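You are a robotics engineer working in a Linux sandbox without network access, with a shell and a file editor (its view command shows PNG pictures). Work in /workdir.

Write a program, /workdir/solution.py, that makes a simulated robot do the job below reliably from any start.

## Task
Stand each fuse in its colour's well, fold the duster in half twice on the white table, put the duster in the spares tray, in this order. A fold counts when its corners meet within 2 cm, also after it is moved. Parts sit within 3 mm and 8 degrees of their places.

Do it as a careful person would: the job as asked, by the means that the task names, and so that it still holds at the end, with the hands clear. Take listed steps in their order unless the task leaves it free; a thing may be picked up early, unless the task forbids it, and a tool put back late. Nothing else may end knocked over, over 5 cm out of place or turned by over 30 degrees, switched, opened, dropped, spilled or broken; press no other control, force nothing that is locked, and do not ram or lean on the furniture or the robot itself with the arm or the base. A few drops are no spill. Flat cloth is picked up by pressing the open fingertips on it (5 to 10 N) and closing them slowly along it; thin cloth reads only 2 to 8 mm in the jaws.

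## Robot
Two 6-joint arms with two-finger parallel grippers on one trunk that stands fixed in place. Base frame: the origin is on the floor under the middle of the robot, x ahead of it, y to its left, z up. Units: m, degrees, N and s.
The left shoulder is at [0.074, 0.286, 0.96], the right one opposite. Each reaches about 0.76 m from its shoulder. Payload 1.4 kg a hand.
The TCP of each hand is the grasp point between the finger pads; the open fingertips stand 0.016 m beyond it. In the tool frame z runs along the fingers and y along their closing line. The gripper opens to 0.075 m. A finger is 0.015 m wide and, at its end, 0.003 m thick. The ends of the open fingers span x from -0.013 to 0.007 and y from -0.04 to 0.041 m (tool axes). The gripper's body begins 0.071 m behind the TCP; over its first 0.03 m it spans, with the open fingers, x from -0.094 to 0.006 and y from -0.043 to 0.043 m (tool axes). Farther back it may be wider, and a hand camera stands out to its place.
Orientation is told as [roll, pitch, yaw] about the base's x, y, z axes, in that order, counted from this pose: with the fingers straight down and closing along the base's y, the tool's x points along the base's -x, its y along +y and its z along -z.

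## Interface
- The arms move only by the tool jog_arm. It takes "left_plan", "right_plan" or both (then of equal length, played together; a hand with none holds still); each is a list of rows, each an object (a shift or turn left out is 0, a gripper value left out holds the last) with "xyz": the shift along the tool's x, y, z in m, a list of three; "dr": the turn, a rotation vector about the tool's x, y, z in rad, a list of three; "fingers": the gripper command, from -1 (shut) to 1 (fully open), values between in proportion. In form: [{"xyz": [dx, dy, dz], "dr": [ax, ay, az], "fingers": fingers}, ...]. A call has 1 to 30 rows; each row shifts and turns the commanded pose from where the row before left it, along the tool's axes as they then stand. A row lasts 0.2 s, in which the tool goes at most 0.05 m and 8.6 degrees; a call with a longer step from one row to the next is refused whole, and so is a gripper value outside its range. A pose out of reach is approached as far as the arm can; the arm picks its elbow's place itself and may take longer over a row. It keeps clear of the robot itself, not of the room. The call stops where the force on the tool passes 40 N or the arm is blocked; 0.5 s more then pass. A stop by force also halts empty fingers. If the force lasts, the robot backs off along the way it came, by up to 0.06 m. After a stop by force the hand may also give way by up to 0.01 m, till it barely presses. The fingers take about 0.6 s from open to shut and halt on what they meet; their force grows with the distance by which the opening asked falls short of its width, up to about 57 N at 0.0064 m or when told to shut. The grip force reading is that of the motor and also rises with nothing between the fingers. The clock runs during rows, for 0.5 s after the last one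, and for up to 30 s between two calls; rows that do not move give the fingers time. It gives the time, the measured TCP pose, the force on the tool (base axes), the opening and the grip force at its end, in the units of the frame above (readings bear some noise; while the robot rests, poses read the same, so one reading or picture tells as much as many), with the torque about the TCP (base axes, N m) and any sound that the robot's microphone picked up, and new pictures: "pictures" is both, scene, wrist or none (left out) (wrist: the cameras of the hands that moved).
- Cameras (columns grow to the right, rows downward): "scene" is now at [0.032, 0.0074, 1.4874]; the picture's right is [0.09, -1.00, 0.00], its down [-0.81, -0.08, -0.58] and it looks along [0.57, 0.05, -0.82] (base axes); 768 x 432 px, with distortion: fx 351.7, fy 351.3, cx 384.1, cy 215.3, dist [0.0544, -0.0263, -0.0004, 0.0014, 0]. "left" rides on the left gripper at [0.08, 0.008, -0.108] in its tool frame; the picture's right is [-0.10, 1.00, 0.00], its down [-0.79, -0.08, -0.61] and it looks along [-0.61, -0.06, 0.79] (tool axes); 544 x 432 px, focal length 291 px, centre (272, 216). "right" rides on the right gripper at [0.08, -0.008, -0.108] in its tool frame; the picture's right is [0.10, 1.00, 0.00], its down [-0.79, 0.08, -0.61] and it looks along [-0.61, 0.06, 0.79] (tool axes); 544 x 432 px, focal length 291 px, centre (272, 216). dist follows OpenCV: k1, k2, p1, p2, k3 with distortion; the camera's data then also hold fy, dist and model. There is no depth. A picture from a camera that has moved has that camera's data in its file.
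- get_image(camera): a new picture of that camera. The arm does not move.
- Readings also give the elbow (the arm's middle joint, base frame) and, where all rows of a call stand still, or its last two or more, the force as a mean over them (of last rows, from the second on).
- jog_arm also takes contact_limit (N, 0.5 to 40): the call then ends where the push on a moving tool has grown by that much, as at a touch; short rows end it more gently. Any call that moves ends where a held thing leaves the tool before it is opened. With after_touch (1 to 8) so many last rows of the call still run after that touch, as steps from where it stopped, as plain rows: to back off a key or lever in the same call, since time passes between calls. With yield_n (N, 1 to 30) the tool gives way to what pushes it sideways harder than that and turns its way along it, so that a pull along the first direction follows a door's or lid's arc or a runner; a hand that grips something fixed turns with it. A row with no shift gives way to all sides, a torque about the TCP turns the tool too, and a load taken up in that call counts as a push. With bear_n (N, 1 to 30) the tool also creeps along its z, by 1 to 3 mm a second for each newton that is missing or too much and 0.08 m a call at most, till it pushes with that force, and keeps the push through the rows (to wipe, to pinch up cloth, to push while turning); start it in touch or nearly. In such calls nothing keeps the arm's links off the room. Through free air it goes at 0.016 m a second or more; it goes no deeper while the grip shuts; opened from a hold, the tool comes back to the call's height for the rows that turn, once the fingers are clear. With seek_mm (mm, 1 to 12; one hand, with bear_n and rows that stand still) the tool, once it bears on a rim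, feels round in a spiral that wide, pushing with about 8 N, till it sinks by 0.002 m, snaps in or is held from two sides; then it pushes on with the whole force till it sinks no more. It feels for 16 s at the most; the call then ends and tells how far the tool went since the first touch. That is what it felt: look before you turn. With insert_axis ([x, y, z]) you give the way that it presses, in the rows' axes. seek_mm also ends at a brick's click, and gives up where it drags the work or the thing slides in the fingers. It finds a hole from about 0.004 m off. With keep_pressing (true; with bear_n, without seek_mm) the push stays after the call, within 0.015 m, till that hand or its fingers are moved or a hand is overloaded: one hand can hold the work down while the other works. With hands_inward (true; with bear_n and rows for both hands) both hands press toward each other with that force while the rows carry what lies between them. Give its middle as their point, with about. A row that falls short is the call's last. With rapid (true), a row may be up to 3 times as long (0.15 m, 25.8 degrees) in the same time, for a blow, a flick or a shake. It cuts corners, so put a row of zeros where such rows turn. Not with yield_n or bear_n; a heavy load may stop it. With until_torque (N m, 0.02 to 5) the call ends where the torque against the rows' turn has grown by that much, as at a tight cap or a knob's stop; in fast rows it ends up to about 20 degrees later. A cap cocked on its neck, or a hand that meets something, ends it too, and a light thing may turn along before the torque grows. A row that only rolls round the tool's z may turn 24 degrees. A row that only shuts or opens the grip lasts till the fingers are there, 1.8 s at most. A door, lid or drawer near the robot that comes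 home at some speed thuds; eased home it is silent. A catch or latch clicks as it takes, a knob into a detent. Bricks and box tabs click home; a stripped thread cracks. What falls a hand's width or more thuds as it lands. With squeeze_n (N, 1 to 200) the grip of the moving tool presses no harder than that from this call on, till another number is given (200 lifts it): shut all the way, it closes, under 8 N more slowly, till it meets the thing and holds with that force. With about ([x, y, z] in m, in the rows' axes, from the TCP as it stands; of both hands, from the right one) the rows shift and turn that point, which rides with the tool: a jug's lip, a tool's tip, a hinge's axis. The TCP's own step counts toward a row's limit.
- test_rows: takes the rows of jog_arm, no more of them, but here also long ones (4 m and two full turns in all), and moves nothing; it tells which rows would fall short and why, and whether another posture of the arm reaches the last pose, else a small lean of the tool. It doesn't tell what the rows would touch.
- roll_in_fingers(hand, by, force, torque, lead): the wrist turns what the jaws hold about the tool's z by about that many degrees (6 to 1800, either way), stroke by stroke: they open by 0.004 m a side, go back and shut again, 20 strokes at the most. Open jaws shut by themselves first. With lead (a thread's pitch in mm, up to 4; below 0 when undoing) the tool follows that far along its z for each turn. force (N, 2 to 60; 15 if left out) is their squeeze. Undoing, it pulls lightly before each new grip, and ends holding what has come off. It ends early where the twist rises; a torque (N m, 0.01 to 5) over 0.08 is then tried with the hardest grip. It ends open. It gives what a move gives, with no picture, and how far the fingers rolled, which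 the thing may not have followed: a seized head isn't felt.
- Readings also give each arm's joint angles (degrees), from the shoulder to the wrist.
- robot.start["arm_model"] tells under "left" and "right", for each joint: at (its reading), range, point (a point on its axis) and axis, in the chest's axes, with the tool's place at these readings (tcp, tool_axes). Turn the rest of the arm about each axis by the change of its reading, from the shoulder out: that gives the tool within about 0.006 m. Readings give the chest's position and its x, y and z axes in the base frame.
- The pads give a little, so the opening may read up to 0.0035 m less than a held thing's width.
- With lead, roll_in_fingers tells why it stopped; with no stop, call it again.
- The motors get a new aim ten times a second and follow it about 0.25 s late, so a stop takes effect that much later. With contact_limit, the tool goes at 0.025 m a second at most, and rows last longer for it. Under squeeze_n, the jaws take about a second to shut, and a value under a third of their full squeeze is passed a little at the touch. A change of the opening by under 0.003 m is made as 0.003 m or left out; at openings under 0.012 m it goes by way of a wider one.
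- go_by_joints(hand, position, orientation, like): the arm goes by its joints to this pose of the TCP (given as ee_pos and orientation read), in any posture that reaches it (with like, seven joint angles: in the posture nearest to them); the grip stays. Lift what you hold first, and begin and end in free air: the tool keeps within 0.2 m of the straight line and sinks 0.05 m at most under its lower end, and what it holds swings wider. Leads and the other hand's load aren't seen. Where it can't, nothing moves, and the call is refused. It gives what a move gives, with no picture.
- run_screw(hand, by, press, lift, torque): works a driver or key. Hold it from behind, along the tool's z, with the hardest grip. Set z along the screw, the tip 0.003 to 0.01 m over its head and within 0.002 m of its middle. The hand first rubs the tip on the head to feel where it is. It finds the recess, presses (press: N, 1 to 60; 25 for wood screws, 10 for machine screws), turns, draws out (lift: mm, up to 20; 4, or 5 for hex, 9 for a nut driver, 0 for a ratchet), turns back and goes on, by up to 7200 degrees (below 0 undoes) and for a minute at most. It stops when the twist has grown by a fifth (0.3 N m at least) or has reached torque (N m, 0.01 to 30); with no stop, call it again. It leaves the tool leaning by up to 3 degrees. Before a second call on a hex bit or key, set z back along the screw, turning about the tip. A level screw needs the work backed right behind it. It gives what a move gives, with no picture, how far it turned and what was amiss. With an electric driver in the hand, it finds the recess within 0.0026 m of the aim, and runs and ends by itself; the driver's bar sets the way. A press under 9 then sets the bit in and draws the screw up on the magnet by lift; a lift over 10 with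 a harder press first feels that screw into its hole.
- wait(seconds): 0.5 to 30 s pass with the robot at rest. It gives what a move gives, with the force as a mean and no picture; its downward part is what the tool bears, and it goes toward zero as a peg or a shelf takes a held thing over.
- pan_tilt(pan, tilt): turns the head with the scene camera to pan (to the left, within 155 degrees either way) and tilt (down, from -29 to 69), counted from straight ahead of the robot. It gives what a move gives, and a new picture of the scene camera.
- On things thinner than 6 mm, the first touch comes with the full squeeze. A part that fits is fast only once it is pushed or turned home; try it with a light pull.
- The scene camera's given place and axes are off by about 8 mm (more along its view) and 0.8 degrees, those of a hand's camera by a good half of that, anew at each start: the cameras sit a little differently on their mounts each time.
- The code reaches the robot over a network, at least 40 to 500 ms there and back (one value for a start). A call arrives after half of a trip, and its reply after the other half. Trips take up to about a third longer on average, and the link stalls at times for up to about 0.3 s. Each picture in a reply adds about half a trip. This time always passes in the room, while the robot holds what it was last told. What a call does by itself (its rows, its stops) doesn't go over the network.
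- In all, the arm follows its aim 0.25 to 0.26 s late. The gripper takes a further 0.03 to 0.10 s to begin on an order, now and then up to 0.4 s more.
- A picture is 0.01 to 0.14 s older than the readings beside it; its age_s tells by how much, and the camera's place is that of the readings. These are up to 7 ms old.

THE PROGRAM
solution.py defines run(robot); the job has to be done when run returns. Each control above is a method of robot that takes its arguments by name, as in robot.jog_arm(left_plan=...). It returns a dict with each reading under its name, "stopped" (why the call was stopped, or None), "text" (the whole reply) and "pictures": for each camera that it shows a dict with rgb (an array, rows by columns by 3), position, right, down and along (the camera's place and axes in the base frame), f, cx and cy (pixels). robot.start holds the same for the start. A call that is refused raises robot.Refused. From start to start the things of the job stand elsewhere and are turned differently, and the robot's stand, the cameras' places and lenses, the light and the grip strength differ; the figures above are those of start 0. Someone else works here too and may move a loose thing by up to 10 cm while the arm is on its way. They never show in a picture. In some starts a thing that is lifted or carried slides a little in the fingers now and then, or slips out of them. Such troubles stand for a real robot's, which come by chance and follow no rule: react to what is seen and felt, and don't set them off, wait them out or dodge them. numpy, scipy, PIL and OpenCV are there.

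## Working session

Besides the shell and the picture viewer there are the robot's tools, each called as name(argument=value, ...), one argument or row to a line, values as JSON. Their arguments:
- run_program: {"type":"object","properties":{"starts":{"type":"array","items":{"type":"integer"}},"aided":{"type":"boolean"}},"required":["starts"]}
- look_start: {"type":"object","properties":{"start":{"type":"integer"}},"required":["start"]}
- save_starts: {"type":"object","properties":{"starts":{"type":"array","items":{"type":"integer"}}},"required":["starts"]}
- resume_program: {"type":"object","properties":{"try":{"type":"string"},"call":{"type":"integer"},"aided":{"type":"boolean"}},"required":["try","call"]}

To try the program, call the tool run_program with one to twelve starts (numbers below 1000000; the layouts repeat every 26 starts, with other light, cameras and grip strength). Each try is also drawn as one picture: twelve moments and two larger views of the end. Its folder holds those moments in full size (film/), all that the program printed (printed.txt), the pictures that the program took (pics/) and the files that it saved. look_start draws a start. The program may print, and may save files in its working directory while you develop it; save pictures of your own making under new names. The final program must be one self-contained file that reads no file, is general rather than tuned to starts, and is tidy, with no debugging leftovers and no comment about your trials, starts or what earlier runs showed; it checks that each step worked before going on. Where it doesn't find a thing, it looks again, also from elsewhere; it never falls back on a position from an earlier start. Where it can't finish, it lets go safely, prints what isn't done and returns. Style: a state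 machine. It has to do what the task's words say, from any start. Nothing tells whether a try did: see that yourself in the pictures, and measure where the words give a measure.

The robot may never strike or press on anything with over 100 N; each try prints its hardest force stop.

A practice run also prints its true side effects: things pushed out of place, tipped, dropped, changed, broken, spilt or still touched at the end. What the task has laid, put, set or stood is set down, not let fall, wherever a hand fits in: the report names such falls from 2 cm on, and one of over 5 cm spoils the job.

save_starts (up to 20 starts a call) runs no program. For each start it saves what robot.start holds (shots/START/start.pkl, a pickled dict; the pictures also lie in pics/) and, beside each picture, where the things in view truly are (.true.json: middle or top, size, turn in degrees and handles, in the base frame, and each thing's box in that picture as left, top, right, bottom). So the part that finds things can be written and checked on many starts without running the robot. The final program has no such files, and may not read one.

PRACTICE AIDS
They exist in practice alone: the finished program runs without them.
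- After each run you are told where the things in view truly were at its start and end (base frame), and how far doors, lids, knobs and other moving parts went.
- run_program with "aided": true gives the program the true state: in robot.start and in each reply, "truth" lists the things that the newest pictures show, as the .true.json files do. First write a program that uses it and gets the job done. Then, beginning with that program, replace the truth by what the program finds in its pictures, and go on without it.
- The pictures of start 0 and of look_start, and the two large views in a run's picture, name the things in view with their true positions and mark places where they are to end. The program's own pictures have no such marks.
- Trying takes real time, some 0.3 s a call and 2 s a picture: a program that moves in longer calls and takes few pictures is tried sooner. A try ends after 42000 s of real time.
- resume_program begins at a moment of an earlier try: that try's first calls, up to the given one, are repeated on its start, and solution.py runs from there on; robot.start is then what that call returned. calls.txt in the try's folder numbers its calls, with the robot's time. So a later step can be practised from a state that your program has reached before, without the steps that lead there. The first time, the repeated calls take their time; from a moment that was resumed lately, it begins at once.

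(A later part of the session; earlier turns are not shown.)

```bash
cd /workdir && cat src/e_job.py && cat dev/w1.py dev/w2.py src/z_main.py
```

```text
# ------------------------------------------------------------------------------------- the job

# Views of the wells for calibrating: yaw, lean to the left, distance, slant.
RING_VIEWS = {'right': ((0, 0, 0.28, 17), (55, 0, 0.24, 17), (95, 0, 0.25, 17), (-55, 0, 0.24, 17),
                        (0, 16, 0.24, 17), (0, -16, 0.24, 17)),
              'left': ((-60, 0, 0.42, 24), (-110, 0, 0.34, 24), (-70, 0, 0.30, 20), (-15, 0, 0.34, 24))}
# Where to look for a fuse, from the middle well: ahead, to the left.
SEARCH_PLACES = ((-0.09, 0), (-0.09, -0.14), (0.03, -0.14), (0.02, 0), (-0.09, 0.16), (0.05, 0.22), (0.16, 0), (-0.05, 0.36))
FUSE_OPENING = 0.042
EDGE_PINCH = {'left': 0.045, 'right': 0.034}
EDGE_INSET, PLAY = {'left': 0.018, 'right': 0.012}, 0.01
FIRST_SHIFT, SLACK, ARC = 0.01, 0.004, 0.014
CREASE_PINCH, CREASE_INSET = 0.045, 0.022
RAISE, ENTRY, HOLD = (-0.001, 0.032), (0.063, 0.046, 55), (0.02, 0.022, 19)
LANDING, LAND_SPAN, LAND_LEFT, SLIP = (0.042, -0.040), 0.108, -0.046, 110
TWO_LAYERS, FOUR_LAYERS, SQUARE_PIN = 0.0022, 0.0032, (0.075, 0.115)
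SWING, LIFT = 20, (0.018, 0)
SCOOP_SLOPE, SQUARE_BITE = 18, 0.04
LAND_Z, LAND_POSE = {'left': 0.031, 'right': 0.022}, (-17, 38, 85)


def fuse_hold(fuse, axes):
    """The TCP for gripping a fuse: as deep as its well lets the fingers go, or the ground."""
    hold = fuse.middle + 0.0085 * UP if fuse.lies else fuse.top - 0.017 * UP
    return hold + axes @ [0.004, 0.0, 0.001]


class Job:
    """The state machine. Each state is a method that does a step and returns the next state."""

    def __init__(self, robot):
        self.rig, self.tries = Rig(robot), collections.Counter()
        self.tray = None
        self.loose, self.seated = {}, set()
        self.fuse = self.grasp = self.held = None
        self.bench = self.place = self.duster = self.corners = self.pinches = None
        self.felt, self.yaws, self.folds, self.span, self.play = {}, {}, 0, None, None
        self.to_do = ['stand the fuses in their wells', 'fold the duster twice',
                      'put the duster in the tray']

    def run(self, state):
        while state:
            try:
                state = state()
            except (Trouble, self.rig.robot.Refused) as trouble:
                print('Stopped:', trouble)
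                state = None if state == self.give_up else self.give_up
        print('Not done: ' + '; '.join(self.to_do) if self.to_do else 'The job is done.')

    def attempt(self, what, limit):
        self.tries[what] += 1
        if self.tries[what] > limit:
            raise Trouble(f'could not {what}')
        return self.tries[what]

    def level(self, height):
        return self.tray.table + height

    def park(self, hands=HANDS):
        """Take hands out of the head's view, but not beyond the ends of the table."""
        right = self.tray.origin[1] - 0.15 if self.tray else -0.38
        places = {'left': np.array([0.27, 0.46, 0.96]), 'right': np.array([0.27, max(right, -0.48), 0.96])}
        away = {hand: (places[hand], tool(0)) for hand in hands
                if np.linalg.norm(self.rig.pose(hand)[0] - places[hand]) > 0.03}
        if away:
            self.rig.travel(away, self.level(0.14) if self.tray else 0.94)

    def turn_head(self, attempt):
        """Look another way, differently at each attempt."""
        pan, tilt = self.rig.robot.start['head pan, tilt']
        self.rig.robot.pan_tilt(pan=pan + (-20, 10, -8)[attempt % 3],
                                tilt=min(tilt + (4, -6)[attempt % 2], 68))

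    def give_up(self):
        """Set down what the hands hold, let go and draw back."""
        for hand in HANDS:
            if self.tray and 0.001 < self.rig.opening(hand) < 0.025:
                position, axes = self.rig.pose(hand)
                self.rig.move({hand: [(at_level(position, self.level(0.02)), axes)]}, contact_limit=4)
            self.rig.grip([hand], FUSE_OPENING)
        self.park()

    # -------------------------------------------------------------------------- calibration

    def find_tray(self):
        attempt = self.attempt('find the tray', 6)
        self.tray = None
        self.park()
        self.rig.grip(HANDS, FULL_OPENING)
        if attempt > 1:
            self.turn_head(attempt)
        view = self.rig.picture('scene')
        self.tray = tray_from_rings(view, find_rings(view))
        return self.calibrate if self.tray else self.find_tray

    def calibrate(self):
        rig, shots, tips, whole = self.rig, [], {}, None
        scene = rig.picture('scene')
        for hand in ('right', 'left'):
            for yaw, lean, distance, slant in RING_VIEWS[hand]:
                pose = viewpoint(hand, self.tray.origin, tool(yaw, lean, 90), distance,
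                                 self.level(0.13), slant)
                if pose:
                    rig.travel({hand: pose}, self.level(0.13))
                    view = rig.picture(hand)
                    rings = find_rings(view, self.tray)
                    shots.append((hand, view, *rig.reading(hand), rings))
                    if len(rings) == len(COLOURS):
                        whole = whole or tray_from_rings(view, rings)
            bare = self.tray.point(-0.02, 0.27 + 0.05 * (hand == 'left'), 0.14)
            rig.travel({hand: within_reach(hand, bare, tool(self.tray.yaw))}, self.level(0.13))
            view, (position, axes) = rig.picture(hand), rig.reading(hand)
            self.park([hand])
            ground = np.max([view.rgb] + [shot[1].rgb for shot in shots if shot[0] == hand], 0)
            pixels = fingertip_pixels(ground, view.project(position + OPEN_APEXES @ axes.T))
            if pixels is not None:
                tips[hand] = view, position, axes, pixels
        if whole is None or len(tips) < 2:
            return self.find_tray
        models, head_errors, tray, misfit = calibrate(
            [shot for shot in shots if shot[4]], tips, (scene, find_rings(scene, whole)), whole)
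        note('calibrated', misfit, [len(shot[4]) for shot in shots], tray.origin, tray.yaw)
        if misfit > 2:
            return self.find_tray
        rig.models, rig.head_errors, self.tray = models, head_errors, tray
        return self.survey_fuses

    # -------------------------------------------------------------------------------- fuses

    def seat(self, colour):
        """A fuse as it stands in its well."""
        well = self.tray.well(colour)
        return Fuse(colour, at_level(well, self.level(WELL_FLOOR + FUSE_LENGTH / 2)), UP, well[2])

    def is_seated(self, view, colour, least=0.21):
        seat = self.seat(colour)
        seen = seat.fitted(view, 0.003 * np.eye(3)[:2], reaches=(3, 2))
        hole = view.sample(self.tray.well(colour) + circle(0.5 * WELL_RADIUS, 8)[0])
        if colour_name(hole):
            note('seated?', colour, colour_name(hole), seen.support(view), gap(seen.middle, seat.middle))
        return (colour_name(hole) == colour and seen.support(view) > least
                and gap(seen.middle, seat.middle) < 0.005)

    def note_fuses(self, view, middle, half, wanted=COLOURS, fallen=False):
        """Take note of the fuses round about a place that stand on the table, and, if asked, of
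        those that have fallen over or onto the tray; tells their colours."""
        kinds = [(find, height, ground) for ground in (0, WELL_TOP)
                 for find, height in ((standing_fuses, FUSE_LENGTH), (lying_fuses, FUSE_RADIUS))]
        seen = [(support, fuse) for find, height, ground in (kinds if fallen else kinds[:1])
                for support, fuse in find(view, at_level(middle, self.level(ground + height)), half)
                if support > 0.38 and fuse.colour in set(wanted) - self.seated
                and self.tray.ground(fuse.middle) == ground and self.tray.over_table(fuse.middle)]
        note('  fuses', [(s, f.colour, f.lies, f.middle) for s, f in seen] if fallen else '')
        found = {fuse.colour: fuse for _, fuse in sorted(seen, key=lambda entry: entry[0])}
        self.loose.update(found)
        return set(found)

    def missing(self):
        return set(COLOURS) - self.seated - set(self.loose)

    def survey_fuses(self):
        """See from the head which fuses are in their wells and where the others are."""
        self.park()
        view = self.rig.look('scene')
        self.tray = locate_tray(view, self.tray) or self.tray
        self.seated = {colour for colour in COLOURS if self.is_seated(view, colour)}
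        self.note_fuses(view, self.tray.point(0, 0.05), 0.36)
        note('survey', self.seated, {c: f.middle for c, f in self.loose.items()})
        return self.search_fuses if self.missing() else self.choose_fuse

    def search_fuses(self):
        """Look for the fuses that the head doesn't see with the right hand's camera."""
        attempt = self.attempt('find all the fuses', 14)
        for depth, left in SEARCH_PLACES:
            target = self.tray.point(depth, left)
            poses = [viewpoint('right', target, tool(yaw), 0.28, self.level(0.13), 20)
                     for yaw in np.roll((0, 45, -45, 80), 1 - attempt)]
            if any(poses) and self.missing():
                self.rig.travel({'right': next(filter(None, poses))}, self.level(0.13))
                view = self.rig.look('right')
                self.seated |= {colour for colour in self.missing() if self.is_seated(view, colour, 0.27)}
                self.note_fuses(view, target, 0.25, self.missing(), fallen=True)
        if set(self.loose) - self.seated or not self.missing():
            return self.choose_fuse
        self.turn_head(attempt)
        return self.survey_fuses

    def obstacles(self, colour):
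        """The middles of the fuses other than this one."""
        others = [fuse for c, fuse in self.loose.items() if c != colour]
        return np.array([fuse.middle for fuse in others + [self.seat(c) for c in self.seated]]
                        ).reshape(-1, 3)

    def plan_grasp(self, fuse):
        """The cost, and the tool axes for picking a fuse up and for standing it in its well."""
        others = self.obstacles(fuse.colour)
        yaws = wrapped(heading(fuse.axis) + np.array([0, 180])) if fuse.lies else range(-90, 121, 10)

        def cost(fuse, yaw, lean, opening):
            axes = tool(yaw, lean)
            position = fuse_hold(fuse, axes)
            if not (reachable('right', position, axes) and reachable('right', position + 0.06 * UP, axes)):
                return np.inf
            ahead, aside = Frame(fuse.middle, yaw).local(others)
            room = np.hypot(np.maximum(np.abs(ahead - 0.008) - 0.02, 0),
                            np.maximum(np.abs(aside) - opening / 2 - 0.012, 0)) - FUSE_RADIUS
            return 6000 * max(0, 0.012 - room.min(initial=1)) + 0.1 * abs(yaw - 10)

        best = np.inf, None, None
        for lean in range(-20, 33, 4):
            picks = {yaw: cost(fuse, yaw, lean, FUSE_OPENING) for yaw in yaws}
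            puts = {yaw: cost(self.seat(fuse.colour), yaw, lean, 0.034) + 0.2 * abs(yaw - self.tray.yaw)
                    for yaw in range(-60, 91, 10)}
            pick, put = min(picks, key=picks.get), min(puts, key=puts.get)
            total = picks[pick] + puts[put] + max(lean, -2 * lean)
            if total < best[0]:
                best = total, tool(pick, lean), tool(put, lean)
        return best

    def choose_fuse(self):
        self.loose = {colour: fuse for colour, fuse in self.loose.items() if colour not in self.seated}
        if not self.loose:
            self.to_do.remove('stand the fuses in their wells')
            return self.choose_places
        costs = {colour: self.plan_grasp(fuse)[0] + 200 * self.tray.clearance(fuse.middle)
                 + 40 * self.tries[f'pick up the {colour} fuse'] for colour, fuse in self.loose.items()}
        self.fuse = self.loose[min(costs, key=costs.get)]
        return self.approach_fuse

    def approach_fuse(self):
        """Hover over the fuse and see it from close by, till it is where the hand goes down."""
        rig, colour = self.rig, self.fuse.colour
        self.attempt(f'pick up the {colour} fuse', 10)
        cost, *self.grasp = self.plan_grasp(self.fuse)
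        if cost == np.inf:
            raise Trouble(f'the {colour} fuse is out of reach')
        hover = fuse_hold(self.fuse, self.grasp[0]) + (0.08 if self.fuse.lies else 0.06) * UP, self.grasp[0]
        rig.travel({'right': hover}, self.level(0.11), opening=FUSE_OPENING)
        view = rig.look('right')
        del self.loose[colour]
        if not (colour in self.note_fuses(view, self.fuse.middle, 0.13)
                or self.note_fuses(view, self.fuse.middle, 0.13, [colour], fallen=True)):
            return self.search_fuses
        moved, self.fuse = gap(self.fuse.middle, self.loose[colour].middle), self.loose[colour]
        note('fuse', colour, self.fuse.middle, 'moved', moved)
        return self.approach_fuse if moved > 0.012 else self.grasp_fuse

    def grasp_fuse(self):
        rig, axes = self.rig, self.grasp[0]
        position = fuse_hold(self.fuse, axes)
        rig.arrive({'right': (position + 0.04 * UP, axes)})
        if rig.move({'right': [(position, axes)]}, step=0.01, onward=True, contact_limit=8):
            rig.jog({'right': [{'fingers': fingers(2 * FUSE_RADIUS + 0.005)}, {'fingers': -1}]})
            if self.holds_fuse():
                position, axes = rig.pose('right')
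                note('grasped', (self.fuse.top - position) @ axes, rig.opening('right'))
                self.held = Fuse(self.fuse.colour, (self.fuse.middle - position) @ axes * [1, 0, 1],
                                 self.fuse.axis @ axes * [1, 0, 1])
                return self.stand_fuse if self.fuse.lies else self.carry_fuse
        return self.withdraw

    def holds_fuse(self):
        return (abs(self.rig.opening('right') - 2 * FUSE_RADIUS + 0.001) < 0.004
                and self.rig.reply['right_gripper_force'] > 20)

    def withdraw(self):
        """Open the fingers and rise straight up, clear of the fuses."""
        self.rig.grip(['right'], 0.034 if self.rig.opening('right') < 0.03 else FUSE_OPENING)
        position, axes = self.rig.pose('right')
        self.rig.move({'right': [(at_level(position, max(position[2] + 0.05, self.level(0.1))), axes)]},
                      step=0.015)
        del self.loose[self.fuse.colour]
        return self.survey_fuses

    def stand_fuse(self):
        """Lay a fallen fuse down where there is room, take it slantwise, and turn it upright."""
        def room(spot):
            swept = np.linspace(spot.point(-0.11, 0), spot.point(0.11, 0), 9)
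            return np.linalg.norm(flat(swept[:, None] - things), axis=2).min(initial=self.tray.clearance(swept).min())

        def poses(spot):
            laid = turn(np.radians(spot.yaw + 90 - heading(self.grasp[0][:, 1])) * UP) @ self.grasp[0]
            hold = (0.0075 * UP - 0.022 * toward(spot.yaw)) @ tool(spot.yaw, 40)
            stages = (FUSE_RADIUS, 40), (0.04, 40), (0.04, 0), (0.04, -50), (FUSE_LENGTH / 2, -50)
            return [(spot.point(0, 0, FUSE_RADIUS) - laid @ self.held.middle, laid)] + [
                (spot.point(0, 0, height) + tool(spot.yaw, lean) @ hold, tool(spot.yaw, lean))
                for height, lean in stages]

        rig = self.rig
        things = np.vstack([self.obstacles(self.fuse.colour), Outline(rig.look('scene'), self.tray.point(0.1, 0.5)).rim])
        spots = [Frame(self.tray.point(depth, left), yaw) for depth, left, yaw in itertools.product(
            np.arange(-0.07, 0.15, 0.04), (0.21, 0.25, 0.29), range(-90, 151, 20))]
        way = next((way for way in map(poses, sorted(spots, key=room, reverse=True))
                    if all(reachable('right', *pose) for pose in way)), None)
        if way is None:
            raise Trouble(f'there is no room to stand the {self.fuse.colour} fuse up')
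        note('  stand at', self.tray.local(way[0][0]), heading(way[0][1][:, 1]) - 90)
        rig.travel({'right': (way[0][0] + 0.015 * UP, way[0][1])}, self.level(0.09), step=0.02)
        rig.move({'right': way[:1]}, step=0.008)
        rig.grip(['right'], 0.034)
        rig.move({'right': [(way[1][0] + 0.004 * UP, way[1][1])]}, step=0.008)
        rig.move({'right': way[1:2]})
        rig.grip(['right'], 0)
        note('  regrasped', rig.opening('right'), 1e3 * (rig.pose('right')[0] - way[1][0]), peek(self, ['right', 'scene']))
        if self.holds_fuse():
            rig.move({'right': way[2:5]}, step=0.012)
            rig.move({'right': way[5:]}, step=0.006)
            note('  stood', 1e3 * (rig.pose('right')[0] - way[5][0]), peek(self, ['right', 'scene']))
        return self.withdraw

    def in_hand(self):
        """The held fuse, in the base frame."""
        position, axes = self.rig.pose('right')
        return Fuse(self.held.colour, position + axes @ self.held.middle, axes @ self.held.axis)

    def upright_at(self, foot, axes):
        """The pose, near these axes, that holds the fuse upright with its foot at a point."""
        axes = turn(np.cross(axes @ self.held.axis, UP)) @ axes
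        return foot - axes @ self.held.foot, axes

    def carry_fuse(self):
        """Take the fuse to its well: low where the way is free, else over the other fuses."""
        start, well = self.fuse.foot, self.tray.well(self.fuse.colour)
        others = self.obstacles(self.fuse.colour)

        def free(way):
            points = np.concatenate([np.linspace(a, b, 20) for a, b in zip(way, way[1:])])
            return np.linalg.norm(flat(points[:, None] - others), axis=2).min(initial=1) > 0.038

        ways = [[start, well]] + [[start, well - depth * toward(self.tray.yaw), well]
                                  for depth in (0.05, 0.09, -0.05)]
        way = next(filter(free, ways), None)
        points = np.concatenate([np.linspace(a, b, 2 + int(gap(a, b) / 0.012))[1:]
                                 for a, b in itertools.pairwise([start] + (way or ways[0]))])
        depth, _ = self.tray.local(points)
        ground = np.where(depth > 0.01, TRAY_HEIGHT, WELL_TOP)
        ground = np.clip(ground + 0.02 - self.tray.clearance(points), 0, ground) if way else FUSE_LENGTH + 0.004
        points[:, 2] = self.level(ground + 0.012)
        rotation = turn_between(*self.grasp)
        route = [within_reach('right', *self.upright_at(point, turn(share * rotation) @ self.grasp[0]))
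                 for point, share in zip(points, np.linspace(0, 1, len(points)))]
        route.append(self.upright_at(well + 0.012 * UP, self.grasp[1]))
        self.rig.move({'right': route}, step=0.02)
        return self.aim_fuse if self.holds_fuse() else self.withdraw

    def aim_fuse(self):
        """See how the fuse sits in the fingers, and where its well is."""
        self.attempt(f'get the {self.fuse.colour} fuse into its well', 12)
        view, expected = self.rig.look('right'), self.in_hand()
        position, axes = self.rig.pose('right')
        seen = held_fuse(view, expected, axes)
        note('in hand', seen.edge_fit(view), (seen.foot - expected.foot) @ axes,
             np.degrees(np.cross(expected.axis, seen.axis)) @ axes)
        if seen.edge_fit(view) > 0.3:
            self.held = Fuse(seen.colour, (seen.middle - position) @ axes, seen.axis @ axes)
        sunk = self.level(WELL_TOP) - self.in_hand().foot[2]
        if sunk > 0:
            self.rig.shift('right', (sunk + 0.012) * UP, step=0.01)
            return self.aim_fuse if self.holds_fuse() else self.withdraw
        tray = locate_tray(view, self.tray)
        if tray is None:
            self.rig.shift('right', 0.06 * UP)
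            tray = locate_tray(self.rig.look('scene'), self.tray)
            if tray is None:
                return self.aim_fuse
        moved, self.tray = gap(tray.well(seen.colour), self.tray.well(seen.colour)), tray
        note('tray moved', moved)
        if moved < 0.012:
            return self.insert_fuse
        self.fuse = self.in_hand()
        self.grasp[0] = self.rig.pose('right')[1]
        return self.carry_fuse

    def insert_fuse(self):
        rig, colour = self.rig, self.fuse.colour
        well = self.tray.well(colour)
        floor = at_level(well, self.level(WELL_FLOOR))
        rig.arrive({'right': self.upright_at(well + 0.004 * UP, self.grasp[1])}, 0.0007, 6)
        rig.move({'right': [self.upright_at(floor - 0.003 * UP, self.grasp[1])]}, step=0.006, onward=True)
        note('  lowered', 1e3 * (self.in_hand().foot - floor), rig.reply['right_wrist_force'])
        if not self.holds_fuse():
            return self.withdraw
        astray = gap(self.in_hand().foot, floor) > 0.007
        if not astray and 0.003 < self.in_hand().foot[2] - floor[2] < 0.013:
            rig.move({'right': [self.upright_at(floor - 0.016 * UP, self.grasp[1])]}, step=0.006,
                     onward=True)
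            note('  pushed', 1e3 * (self.in_hand().foot - floor), rig.reply['right_wrist_force'])
        if astray or self.in_hand().foot[2] > floor[2] + 0.008:
            rig.move({'right': [self.upright_at(well + 0.012 * UP, self.grasp[1])]}, step=0.012,
                     onward=True)
            return self.aim_fuse
        rig.move({'right': [rig.pose('right')]}, step=0.006, onward=True)
        return self.withdraw

def survey_fuses(self): return self.choose_places
Job.survey_fuses = survey_fuses
def pinch_heap(self, old=Job.pinch_heap): return old(self) if self.tries['spread the duster'] < 3 and not self.tries['make the second fold'] else None
Job.pinch_heap = pinch_heap
def place_strip(self, old=Job.place_strip): return old(self) if self.tries['make the second fold'] < 2 else None
Job.place_strip = place_strip
def place_square(self, old=Job.place_square): return old(self) if self.tries['put the duster in the tray'] < 2 and self.tray.clearance(self.duster.origin) > 0 else None
Job.place_square = place_square
TABLE = [dict(), dict(LIFT=(0.02, 0.004), EDGE_INSET={'left': 0.012, 'right': 0.012}, PLAY=0.016)]
def drop_step(self, old=Job.drop_step): return old(self) if self.folds < 2 else None
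Job.drop_step = drop_step
def pinch_heap(self, old=Job.pinch_heap): return old(self) if self.tries['spread the duster'] < 3 and not self.tries['make the second fold'] else None
Job.pinch_heap = pinch_heap
def place_strip(self, old=Job.place_strip): return old(self) if self.tries['make the second fold'] < 2 else None
Job.place_strip = place_strip
def place_square(self, old=Job.place_square): return old(self) if self.tries['put the duster in the tray'] < 2 and self.tray.clearance(self.duster.origin) > 0 else None
Job.place_square = place_square
TABLE = [dict()]
def drop_step(self, old=Job.drop_step): return old(self) if self.folds < 2 else None
Job.drop_step = drop_step


def run(robot):
    job = Job(robot)
    job.run(job.find_tray)
```

```bash
cd /workdir && cat src/d_cloth_vision.py src/c_rig.py && cat dev/all.sh
```

```text
# ------------------------------------------------------------------------------------ the duster

class Corner:
    """A square corner of the duster's outline: its tip, the way that it points, and how plain it is."""

    def __init__(self, tip, bearing, plainness=1.0):
        self.tip, self.bearing, self.plainness = np.asarray(tip, float), float(bearing), plainness

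    def inside(self, depth):
        return self.tip - depth * toward(self.bearing)


class Outline:
    """The duster as one picture shows it, laid onto a level plane."""

    def __init__(self, view, middle, half=0.45, cell=0.0015):
        self.plan = Plan(middle, half, cell)
        self.rgb, self.seen = view.sample(self.plan.points), view.shows(self.plan.points, 2)
        red, green, blue = np.moveaxis(view.rgb.astype(np.float32), 2, 0)
        orange = ndimage.binary_dilation(colour_masks(view.rgb)['orange'] & (blue < 0.7 * red))
        warmth = view.sample(self.plan.points, (red - blue) * orange) * self.seen
        plain = cv2.dilate(warmth, np.ones((7, 7), np.uint8))
        labels, count = ndimage.label((warmth > 0.5 * plain) & (warmth > 25))
        sizes = np.bincount(labels.ravel(), warmth.ravel() ** 2, minlength=2)[1:]
        self.mask = ndimage.binary_fill_holes(labels == 1 + sizes.argmax())
        self.area = self.mask.sum() * cell ** 2
        rims = cv2.findContours(self.mask.astype(np.uint8), cv2.RETR_EXTERNAL, cv2.CHAIN_APPROX_NONE)[0]
        cells = rims[0][:, 0] if rims else np.zeros((0, 2), int)
        self.rim = self.plan.point(cells)
        self.edge = self.rim[ndimage.binary_erosion(self.seen, iterations=3)[cells[:, 1], cells[:, 0]]]

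    def corners(self, side=0.03):
        """The places where two straight edges of this length meet squarely, the plainest first."""
        count, found = int(side / self.plan.cell), []
        if len(self.rim) < 6 * count:
            return found
        before, after = np.roll(self.rim, count, 0) - self.rim, np.roll(self.rim, -count, 0) - self.rim
        bend = np.arctan2(np.cross(before, after)[:, 2], (before * after).sum(1)) % (2 * np.pi)
        for index in np.nonzero((bend == ndimage.minimum_filter1d(bend, count, mode='wrap'))
                                & (bend < 2.2))[0]:
            lines = []
            for way in (-1, 1):
                points = self.rim[(index + way * np.arange(3, count + 1)) % len(self.rim), :2]
                _, spread, axes = np.linalg.svd(points - points.mean(0), full_matrices=False)
                along = axes[0] * np.sign(axes[0] @ (points[-1] - points[0]))
                lines.append((points.mean(0), along, spread[1] / np.sqrt(len(points))))
            (first, one, rough), (second, other, rougher) = lines
            angle = np.degrees(np.arccos(np.clip(one @ other, -1, 1)))
            if abs(angle - 90) < 35:
                tip = first + one * np.linalg.solve(np.array([one, -other]).T, second - first)[0]
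                tip = at_level(tip, self.rim[0, 2])
                misfit = np.array([(angle - 90) / 20, rough / 0.0012, rougher / 0.0012,
                                   gap(tip, self.rim[index]) / 0.006])
                found.append(Corner(tip, heading(-one - other), np.exp(-0.5 * misfit @ misfit)))
        return sorted(found, key=lambda corner: -corner.plainness)

    def square_corner(self, guess, play=0):
        """The corner near a guess and turned from it by no more than play (degrees), or None."""
        fits = [self.fitted(Corner(guess.tip, guess.bearing + by)) for by in range(-play, play + 1, 3)]
        return max(filter(None, fits), default=None,
                   key=lambda corner: corner.plainness - 0.005 * abs(corner.bearing - guess.bearing))

    def fitted(self, guess, reach=0.045):
        """The corner near a guess, as its two edges place it, even if its tip is bent; or None."""
        rim = self.edge[np.linalg.norm(flat(self.edge - guess.tip), axis=1) < reach]
        if len(rim) < 20:
            return None
        tip = rim[np.argmax(rim @ toward(guess.bearing))]
        normals, scatters, lengths = (toward(guess.bearing + 45), toward(guess.bearing - 45)), [], []
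        for _ in range(2):
            for normal, along in (normals, normals[::-1]):
                out, back = (self.edge - tip) @ normal, (tip - self.edge) @ along
                edge = out[(back > 0.008) & (back < 0.032) & (np.abs(out) < 0.014)]
                if len(edge) < 0.012 / self.plan.cell:
                    return None
                shift = np.median(edge)
                tip = tip + shift * normal
                scatters.append(np.median(np.abs(edge - shift)))
                lengths.append(np.exp(-((out - shift)[(back > 0) & (back < 0.07)] / 0.003) ** 2).sum())
        plainness = sum(lengths[2:]) * self.plan.cell / 0.14
        return Corner(tip, guess.bearing, plainness) if max(scatters[2:]) < 0.003 else None

    def farthest(self, bearing):
        return Corner(self.rim[np.argmax(self.rim @ toward(bearing))], bearing)

    def border(self, point, bearing):
        """Where the cloth ends, going from a point on it along a bearing; None if that isn't seen."""
        way = Frame(point, bearing)
        depth, left = way.local(self.edge)
        ahead = depth[(np.abs(left) < 0.015) & (depth > 0)]
        return way.point(np.median(ahead), 0) if len(ahead) else None

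    def across(self, point, bearing):
        """How long the cloth is along a bearing, through a point on it; None if that isn't seen."""
        ends = [self.border(point, bearing + by) for by in (0, 180)]
        return None if any(end is None for end in ends) else gap(*ends)

    def left_end(self, yaw):
        """The near left corner of a strip that is turned near to a yaw, as its edges place it."""
        tip = Frame(self.farthest(yaw + 135).tip, yaw)
        points = [self.border(tip.point(depth, left), yaw + by) for depth, left, by in (
            (0.045, -0.04, 90), (0.15, -0.04, 90), (0.04, -0.11, 180), (0.04, -0.03, 180))]
        if any(point is None for point in points):
            return tip
        yaw = (heading(points[1] - points[0]) + heading(points[3] - points[2]) - 90) / 2
        end = Frame((points[0] + points[1]) / 2, yaw)
        return Frame(end.point(end.local(points[3])[0], 0), yaw)

    def box(self, yaw):
        """The rectangle that fits, turned near to a yaw: its near right corner, depth and width."""
        yaw += wrapped(cv2.minAreaRect(self.rim[:, :2].astype(np.float32))[2] - yaw, 90)
        middle = Frame(self.plan.points[self.mask].mean(0), yaw)
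        local = middle.local(self.rim)
        (near, far), (right, left) = [
            [np.median(out[(way * out > 0) & (np.abs(along) <= 0.7 * np.abs(along).max())])
             for way in (-1, 1)] for out, along in (local, local[::-1])]
        return Frame(middle.point(near, right), yaw), far - near, left - right


def jaws(point, axes, opening, rise):
    """The point between the fingertips, and their axes, where the lower one is over a point."""
    return point + axes[:, 1] * (opening + 0.0046) / 2 + rise * UP, axes


class Pinch:
    """A way of taking flat cloth: one fingertip pins it down while the outer one sweeps in to it.

    outer is 1 for the finger on the hand's left, -1 for the other, and 0 if both are to sweep."""
    OPENING, FORCE = 0.052, 7

    def __init__(self, hand, pin, yaw, outer, layers=1):
        self.thickness = layers * PRESSED_LAYER
        self.pin, self.yaw, self.outer = pin + self.thickness * UP, yaw, outer
        for self.lean in range(0, 51, 2):
            spots = self.spot(self.OPENING), self.spot(self.OPENING, 0.025), self.spot(0.02)
            if all(reachable(hand, *tips_at(*spot), elbow=30) for spot in spots):
                break

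    def spot(self, opening, rise=0.0):
        """The point between the fingertips, and axes tilted to keep the outer one on the table."""
        span = opening + 0.0046
        tilt = min(np.degrees((self.thickness + 0.00125) / span) - 1, 11)
        axes = stance(self.yaw, self.lean, self.outer * tilt)
        return self.pin + self.outer * axes[:, 1] * span / 2 + rise * UP, axes


# ------------------------------------------------------------------------------------ the robot

class ArmModel:
    """Where a hand and its camera truly are, given what the motors read.

    The errors are the six joints' offsets, and the camera's shift and turn on its mount."""
    SPREAD = np.array([0.012] * 3 + [0.03, 0.03, 0.035] + [0.004] * 3 + [0.006] * 3)
    SAG = np.array([0, 0.018, 0.022, 0.03, 0, 0])     # rad per kg m of load on a joint

    def __init__(self, hand, errors=np.zeros(12)):
        self.hand, self.errors = hand, errors

    def levers(self, position, axes):
        """What each joint's turn does to the tool, and how far each joint sags."""
        _, joints, points = posture(self.hand, position, axes)
        masses = ((0.9, points[2], 2), (0.7, points[3], 3), (0.9, points[4] + 0.06 * axes[:, 2], 6))
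        load = sum(mass * (np.cross(place - points, -UP) * joints).sum(1) * (np.arange(6) < after)
                   for mass, place, after in masses)
        return np.cross(joints, position - points), joints, self.SAG * load

    def correction(self, levers):
        shifts, turns, sag = levers
        return (self.errors[:6] + sag) @ shifts, (self.errors[:6] + sag) @ turns

    def true_pose(self, position, axes):
        shift, rotation = self.correction(self.levers(position, axes))
        return position + shift, turn(rotation) @ axes

    def reading_for(self, position, axes):
        reading = position, axes
        for _ in range(2):
            shift, rotation = self.correction(self.levers(*reading))
            reading = position - shift, turn(-rotation) @ axes
        return reading

    def mounted(self, view, axes):
        return view.moved(axes @ self.errors[6:9], axes @ self.errors[9:])

    def true_view(self, view, position, axes, levers=None):
        levers = self.levers(position, axes) if levers is None else levers
        return self.mounted(view, axes).moved(*self.correction(levers), position)


def calibrate(shots, tips, scene, tray):
    """Fit both arms' errors, the scene camera's and the tray's place to views of the rings.

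    shots: (hand, view, TCP as read, axes as read, rings); tips: for each hand, one of its shots
    with the pixels of its open fingertips; scene: (view, rings). Gives the arms' models, the
    scene camera's errors, the tray, and the misfit that is left in the worst view, in pixels."""
    spread = np.concatenate([ArmModel.SPREAD, ArmModel.SPREAD, [0.008] * 3, [0.012] * 3,
                             [0.1, 0.1, 0.1, 10]])
    levers = [ArmModel(hand).levers(position, axes) for hand, _, position, axes, _ in shots]

    def unpack(x):
        return ({'left': ArmModel('left', x[:12]), 'right': ArmModel('right', x[12:24])}, x[24:30],
                Tray(tray.origin + x[30:33], tray.yaw + x[33], tray.order))

    def misfits(x):
        models, head, placed = unpack(x)
        parts = [ring_misfit(models[hand].true_view(view, position, axes, lever), rings, placed)
                 for (hand, view, position, axes, rings), lever in zip(shots, levers)]
        parts.append(ring_misfit(scene[0].moved(head[:3], head[3:]), scene[1], placed))
        for hand, (view, position, axes, pixels) in tips.items():
            seen = models[hand].mounted(view, axes).project(position + OPEN_APEXES @ axes.T)
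            parts.append(3 * (seen - pixels).ravel())
        return parts

    x = np.zeros(len(spread))
    for scale, rounds in ((100, 3), (8, 2), (1.5, 4)):
        x = robust_fit(lambda x: np.concatenate([*misfits(x), x / spread]), x, spread, scale, rounds)
    return *unpack(x), max(np.abs(part).mean() for part in misfits(x)[:len(shots)])


class Rig:
    """The robot, moved and read in the calibrated frame.

    Friction holds each joint back from its command by up to its play. The rig keeps count of this
    slack and takes it up wherever a joint has to turn round."""
    PLAY = np.radians([0.2, 0.75, 0.58, 0.6, 0.35, 0.35])

    def __init__(self, robot):
        self.robot, self.reply = robot, robot.start
        self.models = {hand: ArmModel(hand) for hand in HANDS}
        self.head_errors = np.zeros(6)
        self.aim = {hand: (self.reading(hand), np.zeros(6)) for hand in HANDS}

    def reading(self, hand):
        return np.array(self.reply[hand + '_ee_pos']), axes_of(*self.reply[hand + '_orientation'])

    def pose(self, hand):
        return self.models[hand].true_pose(*self.reading(hand))

    def fingertips(self, hand):
        position, axes = self.pose(hand)
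        return position + axes @ FINGERTIPS

    def opening(self, hand):
        return self.reply[hand + '_grip_width']

    def picture(self, camera):
        """A new picture, with the camera's place as the robot tells it."""
        reply = self.robot.get_image(camera=camera)
        self.reply = {**self.reply, **reply}
        return View(reply['pictures'][camera])

    def look(self, camera):
        view = self.picture(camera)
        if camera == 'scene':
            return view.moved(self.head_errors[:3], self.head_errors[3:])
        return self.models[camera].true_view(view, *self.reading(camera))

    def jog(self, plans, **options):
        """Play rows; tells whether all of them ran."""
        for first in range(0, len(next(iter(plans.values()))), 30):
            rows = {hand + '_plan': plan[first:first + 30] for hand, plan in plans.items()}
            self.reply = self.robot.jog_arm(**rows, **options)
            cut = bool(self.reply['stopped']) or 'out of reach' in self.reply['text']
            if cut or 'bear_n' in options:
                self.aim.update({hand: (self.reading(hand), np.zeros(6)) for hand in plans})
            if cut:
                return False
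        return True

    def rows(self, hand, poses):
        """The rows that lead a hand through poses (as read), from the first of them on."""
        angles = np.radians([posture(hand, *pose)[0] for pose in poses])
        aim, slack = self.aim[hand]
        slack = np.clip(slack + np.radians(posture(hand, *aim)[0]) - angles[0], -self.PLAY, self.PLAY)
        rows, sent = [], None
        for pose, change in zip(poses, np.diff(angles, axis=0, prepend=angles[:1])):
            slack = np.clip(slack + np.clip(8 * change, -self.PLAY, self.PLAY), -self.PLAY, self.PLAY)
            command = jointed(hand, *pose, slack)
            if sent:
                rows.append({'xyz': ((command[0] - sent[0]) @ sent[1]).tolist(),
                             'dr': (turn_between(sent[1], command[1]) @ sent[1]).tolist()})
            sent = command
        self.aim[hand] = poses[-1], slack
        return rows

    def move(self, routes, step=0.034, opening=None, onward=False, **options):
        """Lead hands through poses, leg by leg together; tells whether they got through.

        A move starts from where a hand is, which takes out what it missed by; or, onward, from
        where it was last sent, which keeps the pull or push that it has. The jaws take on an
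        opening at the start, or one for each leg."""
        paths = {hand: [self.aim[hand][0] if onward else self.reading(hand)] for hand in routes}
        first_rows = [0]
        for leg in zip(*routes.values()):
            ways = {}
            for hand, pose in zip(routes, leg):
                start, goal = paths[hand][-1], self.models[hand].reading_for(*pose)
                ways[hand] = start, goal[0] - start[0], turn_between(start[1], goal[1])
            count = 1 + int(max(max(np.linalg.norm(shift) / step, np.linalg.norm(rotation) / 0.11)
                                for _, shift, rotation in ways.values()))
            first_rows.append(first_rows[-1] + count)
            for hand, (start, shift, rotation) in ways.items():
                paths[hand] += [(start[0] + share * shift, turn(share * rotation) @ start[1])
                                for share in np.arange(1, count + 1) / count]
        plans = {hand: self.rows(hand, path) for hand, path in paths.items()}
        if opening is not None:
            for plan in plans.values():
                for row, width in zip(first_rows, np.atleast_1d(opening)):
                    plan[row]['fingers'] = fingers(width)
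        return self.jog(plans, **options)

    def shift(self, hand, by, **options):
        position, axes = self.pose(hand)
        return self.move({hand: [(position + by, axes)]}, **options)

    def arrive(self, goals, within=0.002, passes=3):
        """Lower hands onto poses; tells whether they are now that near.

        Every joint comes from the side that it would go on from, so that a hand stays true
        further down. A hand that misses comes again, with the miss taken off."""
        for again in range(passes):
            routes = {}
            for hand, goal in goals.items():
                if again:
                    self.aim[hand] = self.reading(hand), self.aim[hand][1]
                shifts, turns, _ = self.models[hand].levers(*goal)
                rates = np.linalg.solve(np.hstack([shifts, turns]).T, [*-UP, 0, 0, 0])
                routes[hand] = [jointed(hand, *goal, np.where(rates < -0.1, 2, -2) * self.PLAY), goal]
            if not self.move(routes, step=0.006):
                return False
            misses = {hand: self.pose(hand)[0] - goal[0] for hand, goal in goals.items()}
            note('   arrive', {hand: 1e3 * miss for hand, miss in misses.items()},
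                 [np.degrees(turn_between(self.pose(h)[1], goals[h][1])).round(1) for h in goals])
            goals = {hand: goal for hand, goal in goals.items()
                     if np.linalg.norm(misses[hand] * [1, 1, 0.4]) > within
                     or np.linalg.norm(turn_between(self.pose(hand)[1], goal[1])) > 0.02}
            if not goals:
                return True
        return False

    def route(self, hand, position, axes, level):
        """Poses that lead up to a level, across, and down to a pose, all within reach."""
        start, first = self.pose(hand)
        rotation = turn_between(first, axes)
        count = 1 + int(max(gap(start, position) / 0.06, np.linalg.norm(rotation) / 0.3))
        way = []
        for share in np.linspace(0, 1, count + 1):
            point = start + share * (position - start)
            way.append(within_reach(hand, at_level(point, max(point[2], level)),
                                    turn(share * rotation) @ first))
        if start[2] > level - 0.01:
            way.pop(0)
        if position[2] >= level:
            way.pop()
        return way + [(position, axes)]

    def travel(self, goals, level, **options):
        """Take hands to poses through free air, no lower on the way than a level."""
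        routes = {hand: self.route(hand, *goal, level) for hand, goal in goals.items()}
        legs = max(len(route) for route in routes.values())
        return self.move({hand: route + route[-1:] * (legs - len(route))
                          for hand, route in routes.items()}, **options)

    def press(self, spots, force):
        """Press fingertips on spots (point, axes); gives how much higher they rest, or None."""
        above = {hand: tips_at(point + 0.016 * UP, axes) for hand, (point, axes) in spots.items()}
        self.move({hand: [pose] for hand, pose in above.items()}, step=0.02)
        self.arrive(above, passes=2)
        if any(np.linalg.norm((self.pose(hand)[0] - above[hand][0]) * [1, 1, 0.5]) > 0.01
               for hand in spots):
            return None
        rises = dict.fromkeys(spots, 0.0)
        for _ in range(3):
            self.move({hand: [pressing(hand, point + rises[hand] * UP, axes, force)]
                       for hand, (point, axes) in spots.items()}, step=0.006, onward=True)
            before, rises = rises, {hand: self.fingertips(hand)[2] - spots[hand][0][2] for hand in spots}
            note('   pressed', {h: (np.round(1e3 * (self.fingertips(h) - spots[h][0]), 1),
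                                    self.reply[h + '_wrist_force'][2]) for h in spots})
            if all(abs(rises[hand] - before[hand]) < 0.003 for hand in spots):
                break
        return rises

    def grip(self, hands, opening, **options):
        self.jog({hand: [{'fingers': fingers(opening)}] for hand in hands}, **options)


def jointed(hand, position, axes, changes):
    """A pose after small changes (rad) of the joints."""
    _, joints, points = posture(hand, position, axes)
    return position + changes @ np.cross(joints, position - points), turn(changes @ joints) @ axes


def pressing(hand, point, axes, force):
    """The pose to ask for, so that the soft joints press the fingertips straight down on a point."""
    position, _ = tips_at(point, axes)
    _, joints, points = posture(hand, position, axes)
    torques = np.cross(joints, point - points) @ (-force * UP)
    return jointed(hand, position, axes, torques / JOINT_STIFFNESS)


def fingers(opening):
    return float(np.clip(2 * opening / FULL_OPENING - 1, -1, 1))


def within_reach(hand, position, axes):
    """This pose, or else the nearest one within reach that is leaned outward or lies higher."""
    side = np.cross(unit(flat(position - ARM_BASE[hand])), UP)
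    options = sorted(itertools.product(range(0, 61, 4), (0, 0.02, 0.04, 0.06, 0.08)),
                     key=lambda option: option[0] + 300 * option[1])
    for lean, rise in options:
        pose = position + rise * UP, turn(np.radians(lean) * side) @ axes
        if reachable(hand, *pose, elbow=30):
            return pose
    return position, axes


def viewpoint(hand, target, axes, distance, lowest, slant=17):
    """A pose, near these axes, whose camera sees a target at a slant (degrees) to the fingers."""
    sight = CAMERA_IN_TOOL + distance * toward(90 + slant)[[0, 2, 1]]
    side = np.cross(unit(flat(target - ARM_BASE[hand])), UP)
    for lean in sorted(range(-12, 70, 3), key=abs):
        leaned = turn(np.radians(lean) * side) @ axes
        position = target - leaned @ sight
        position[2] = max(position[2], lowest)
        if reachable(hand, position, leaned):
            return position, leaned
    return None


python dev/f15.py $1; python dev/f10.py $1 | cut -c1-160; python dev/f16.py $1; python dev/f14.py $1; python dev/f5.py $1 | sed 's/ at .*//; s/moved \[[^]]*\] //'
```

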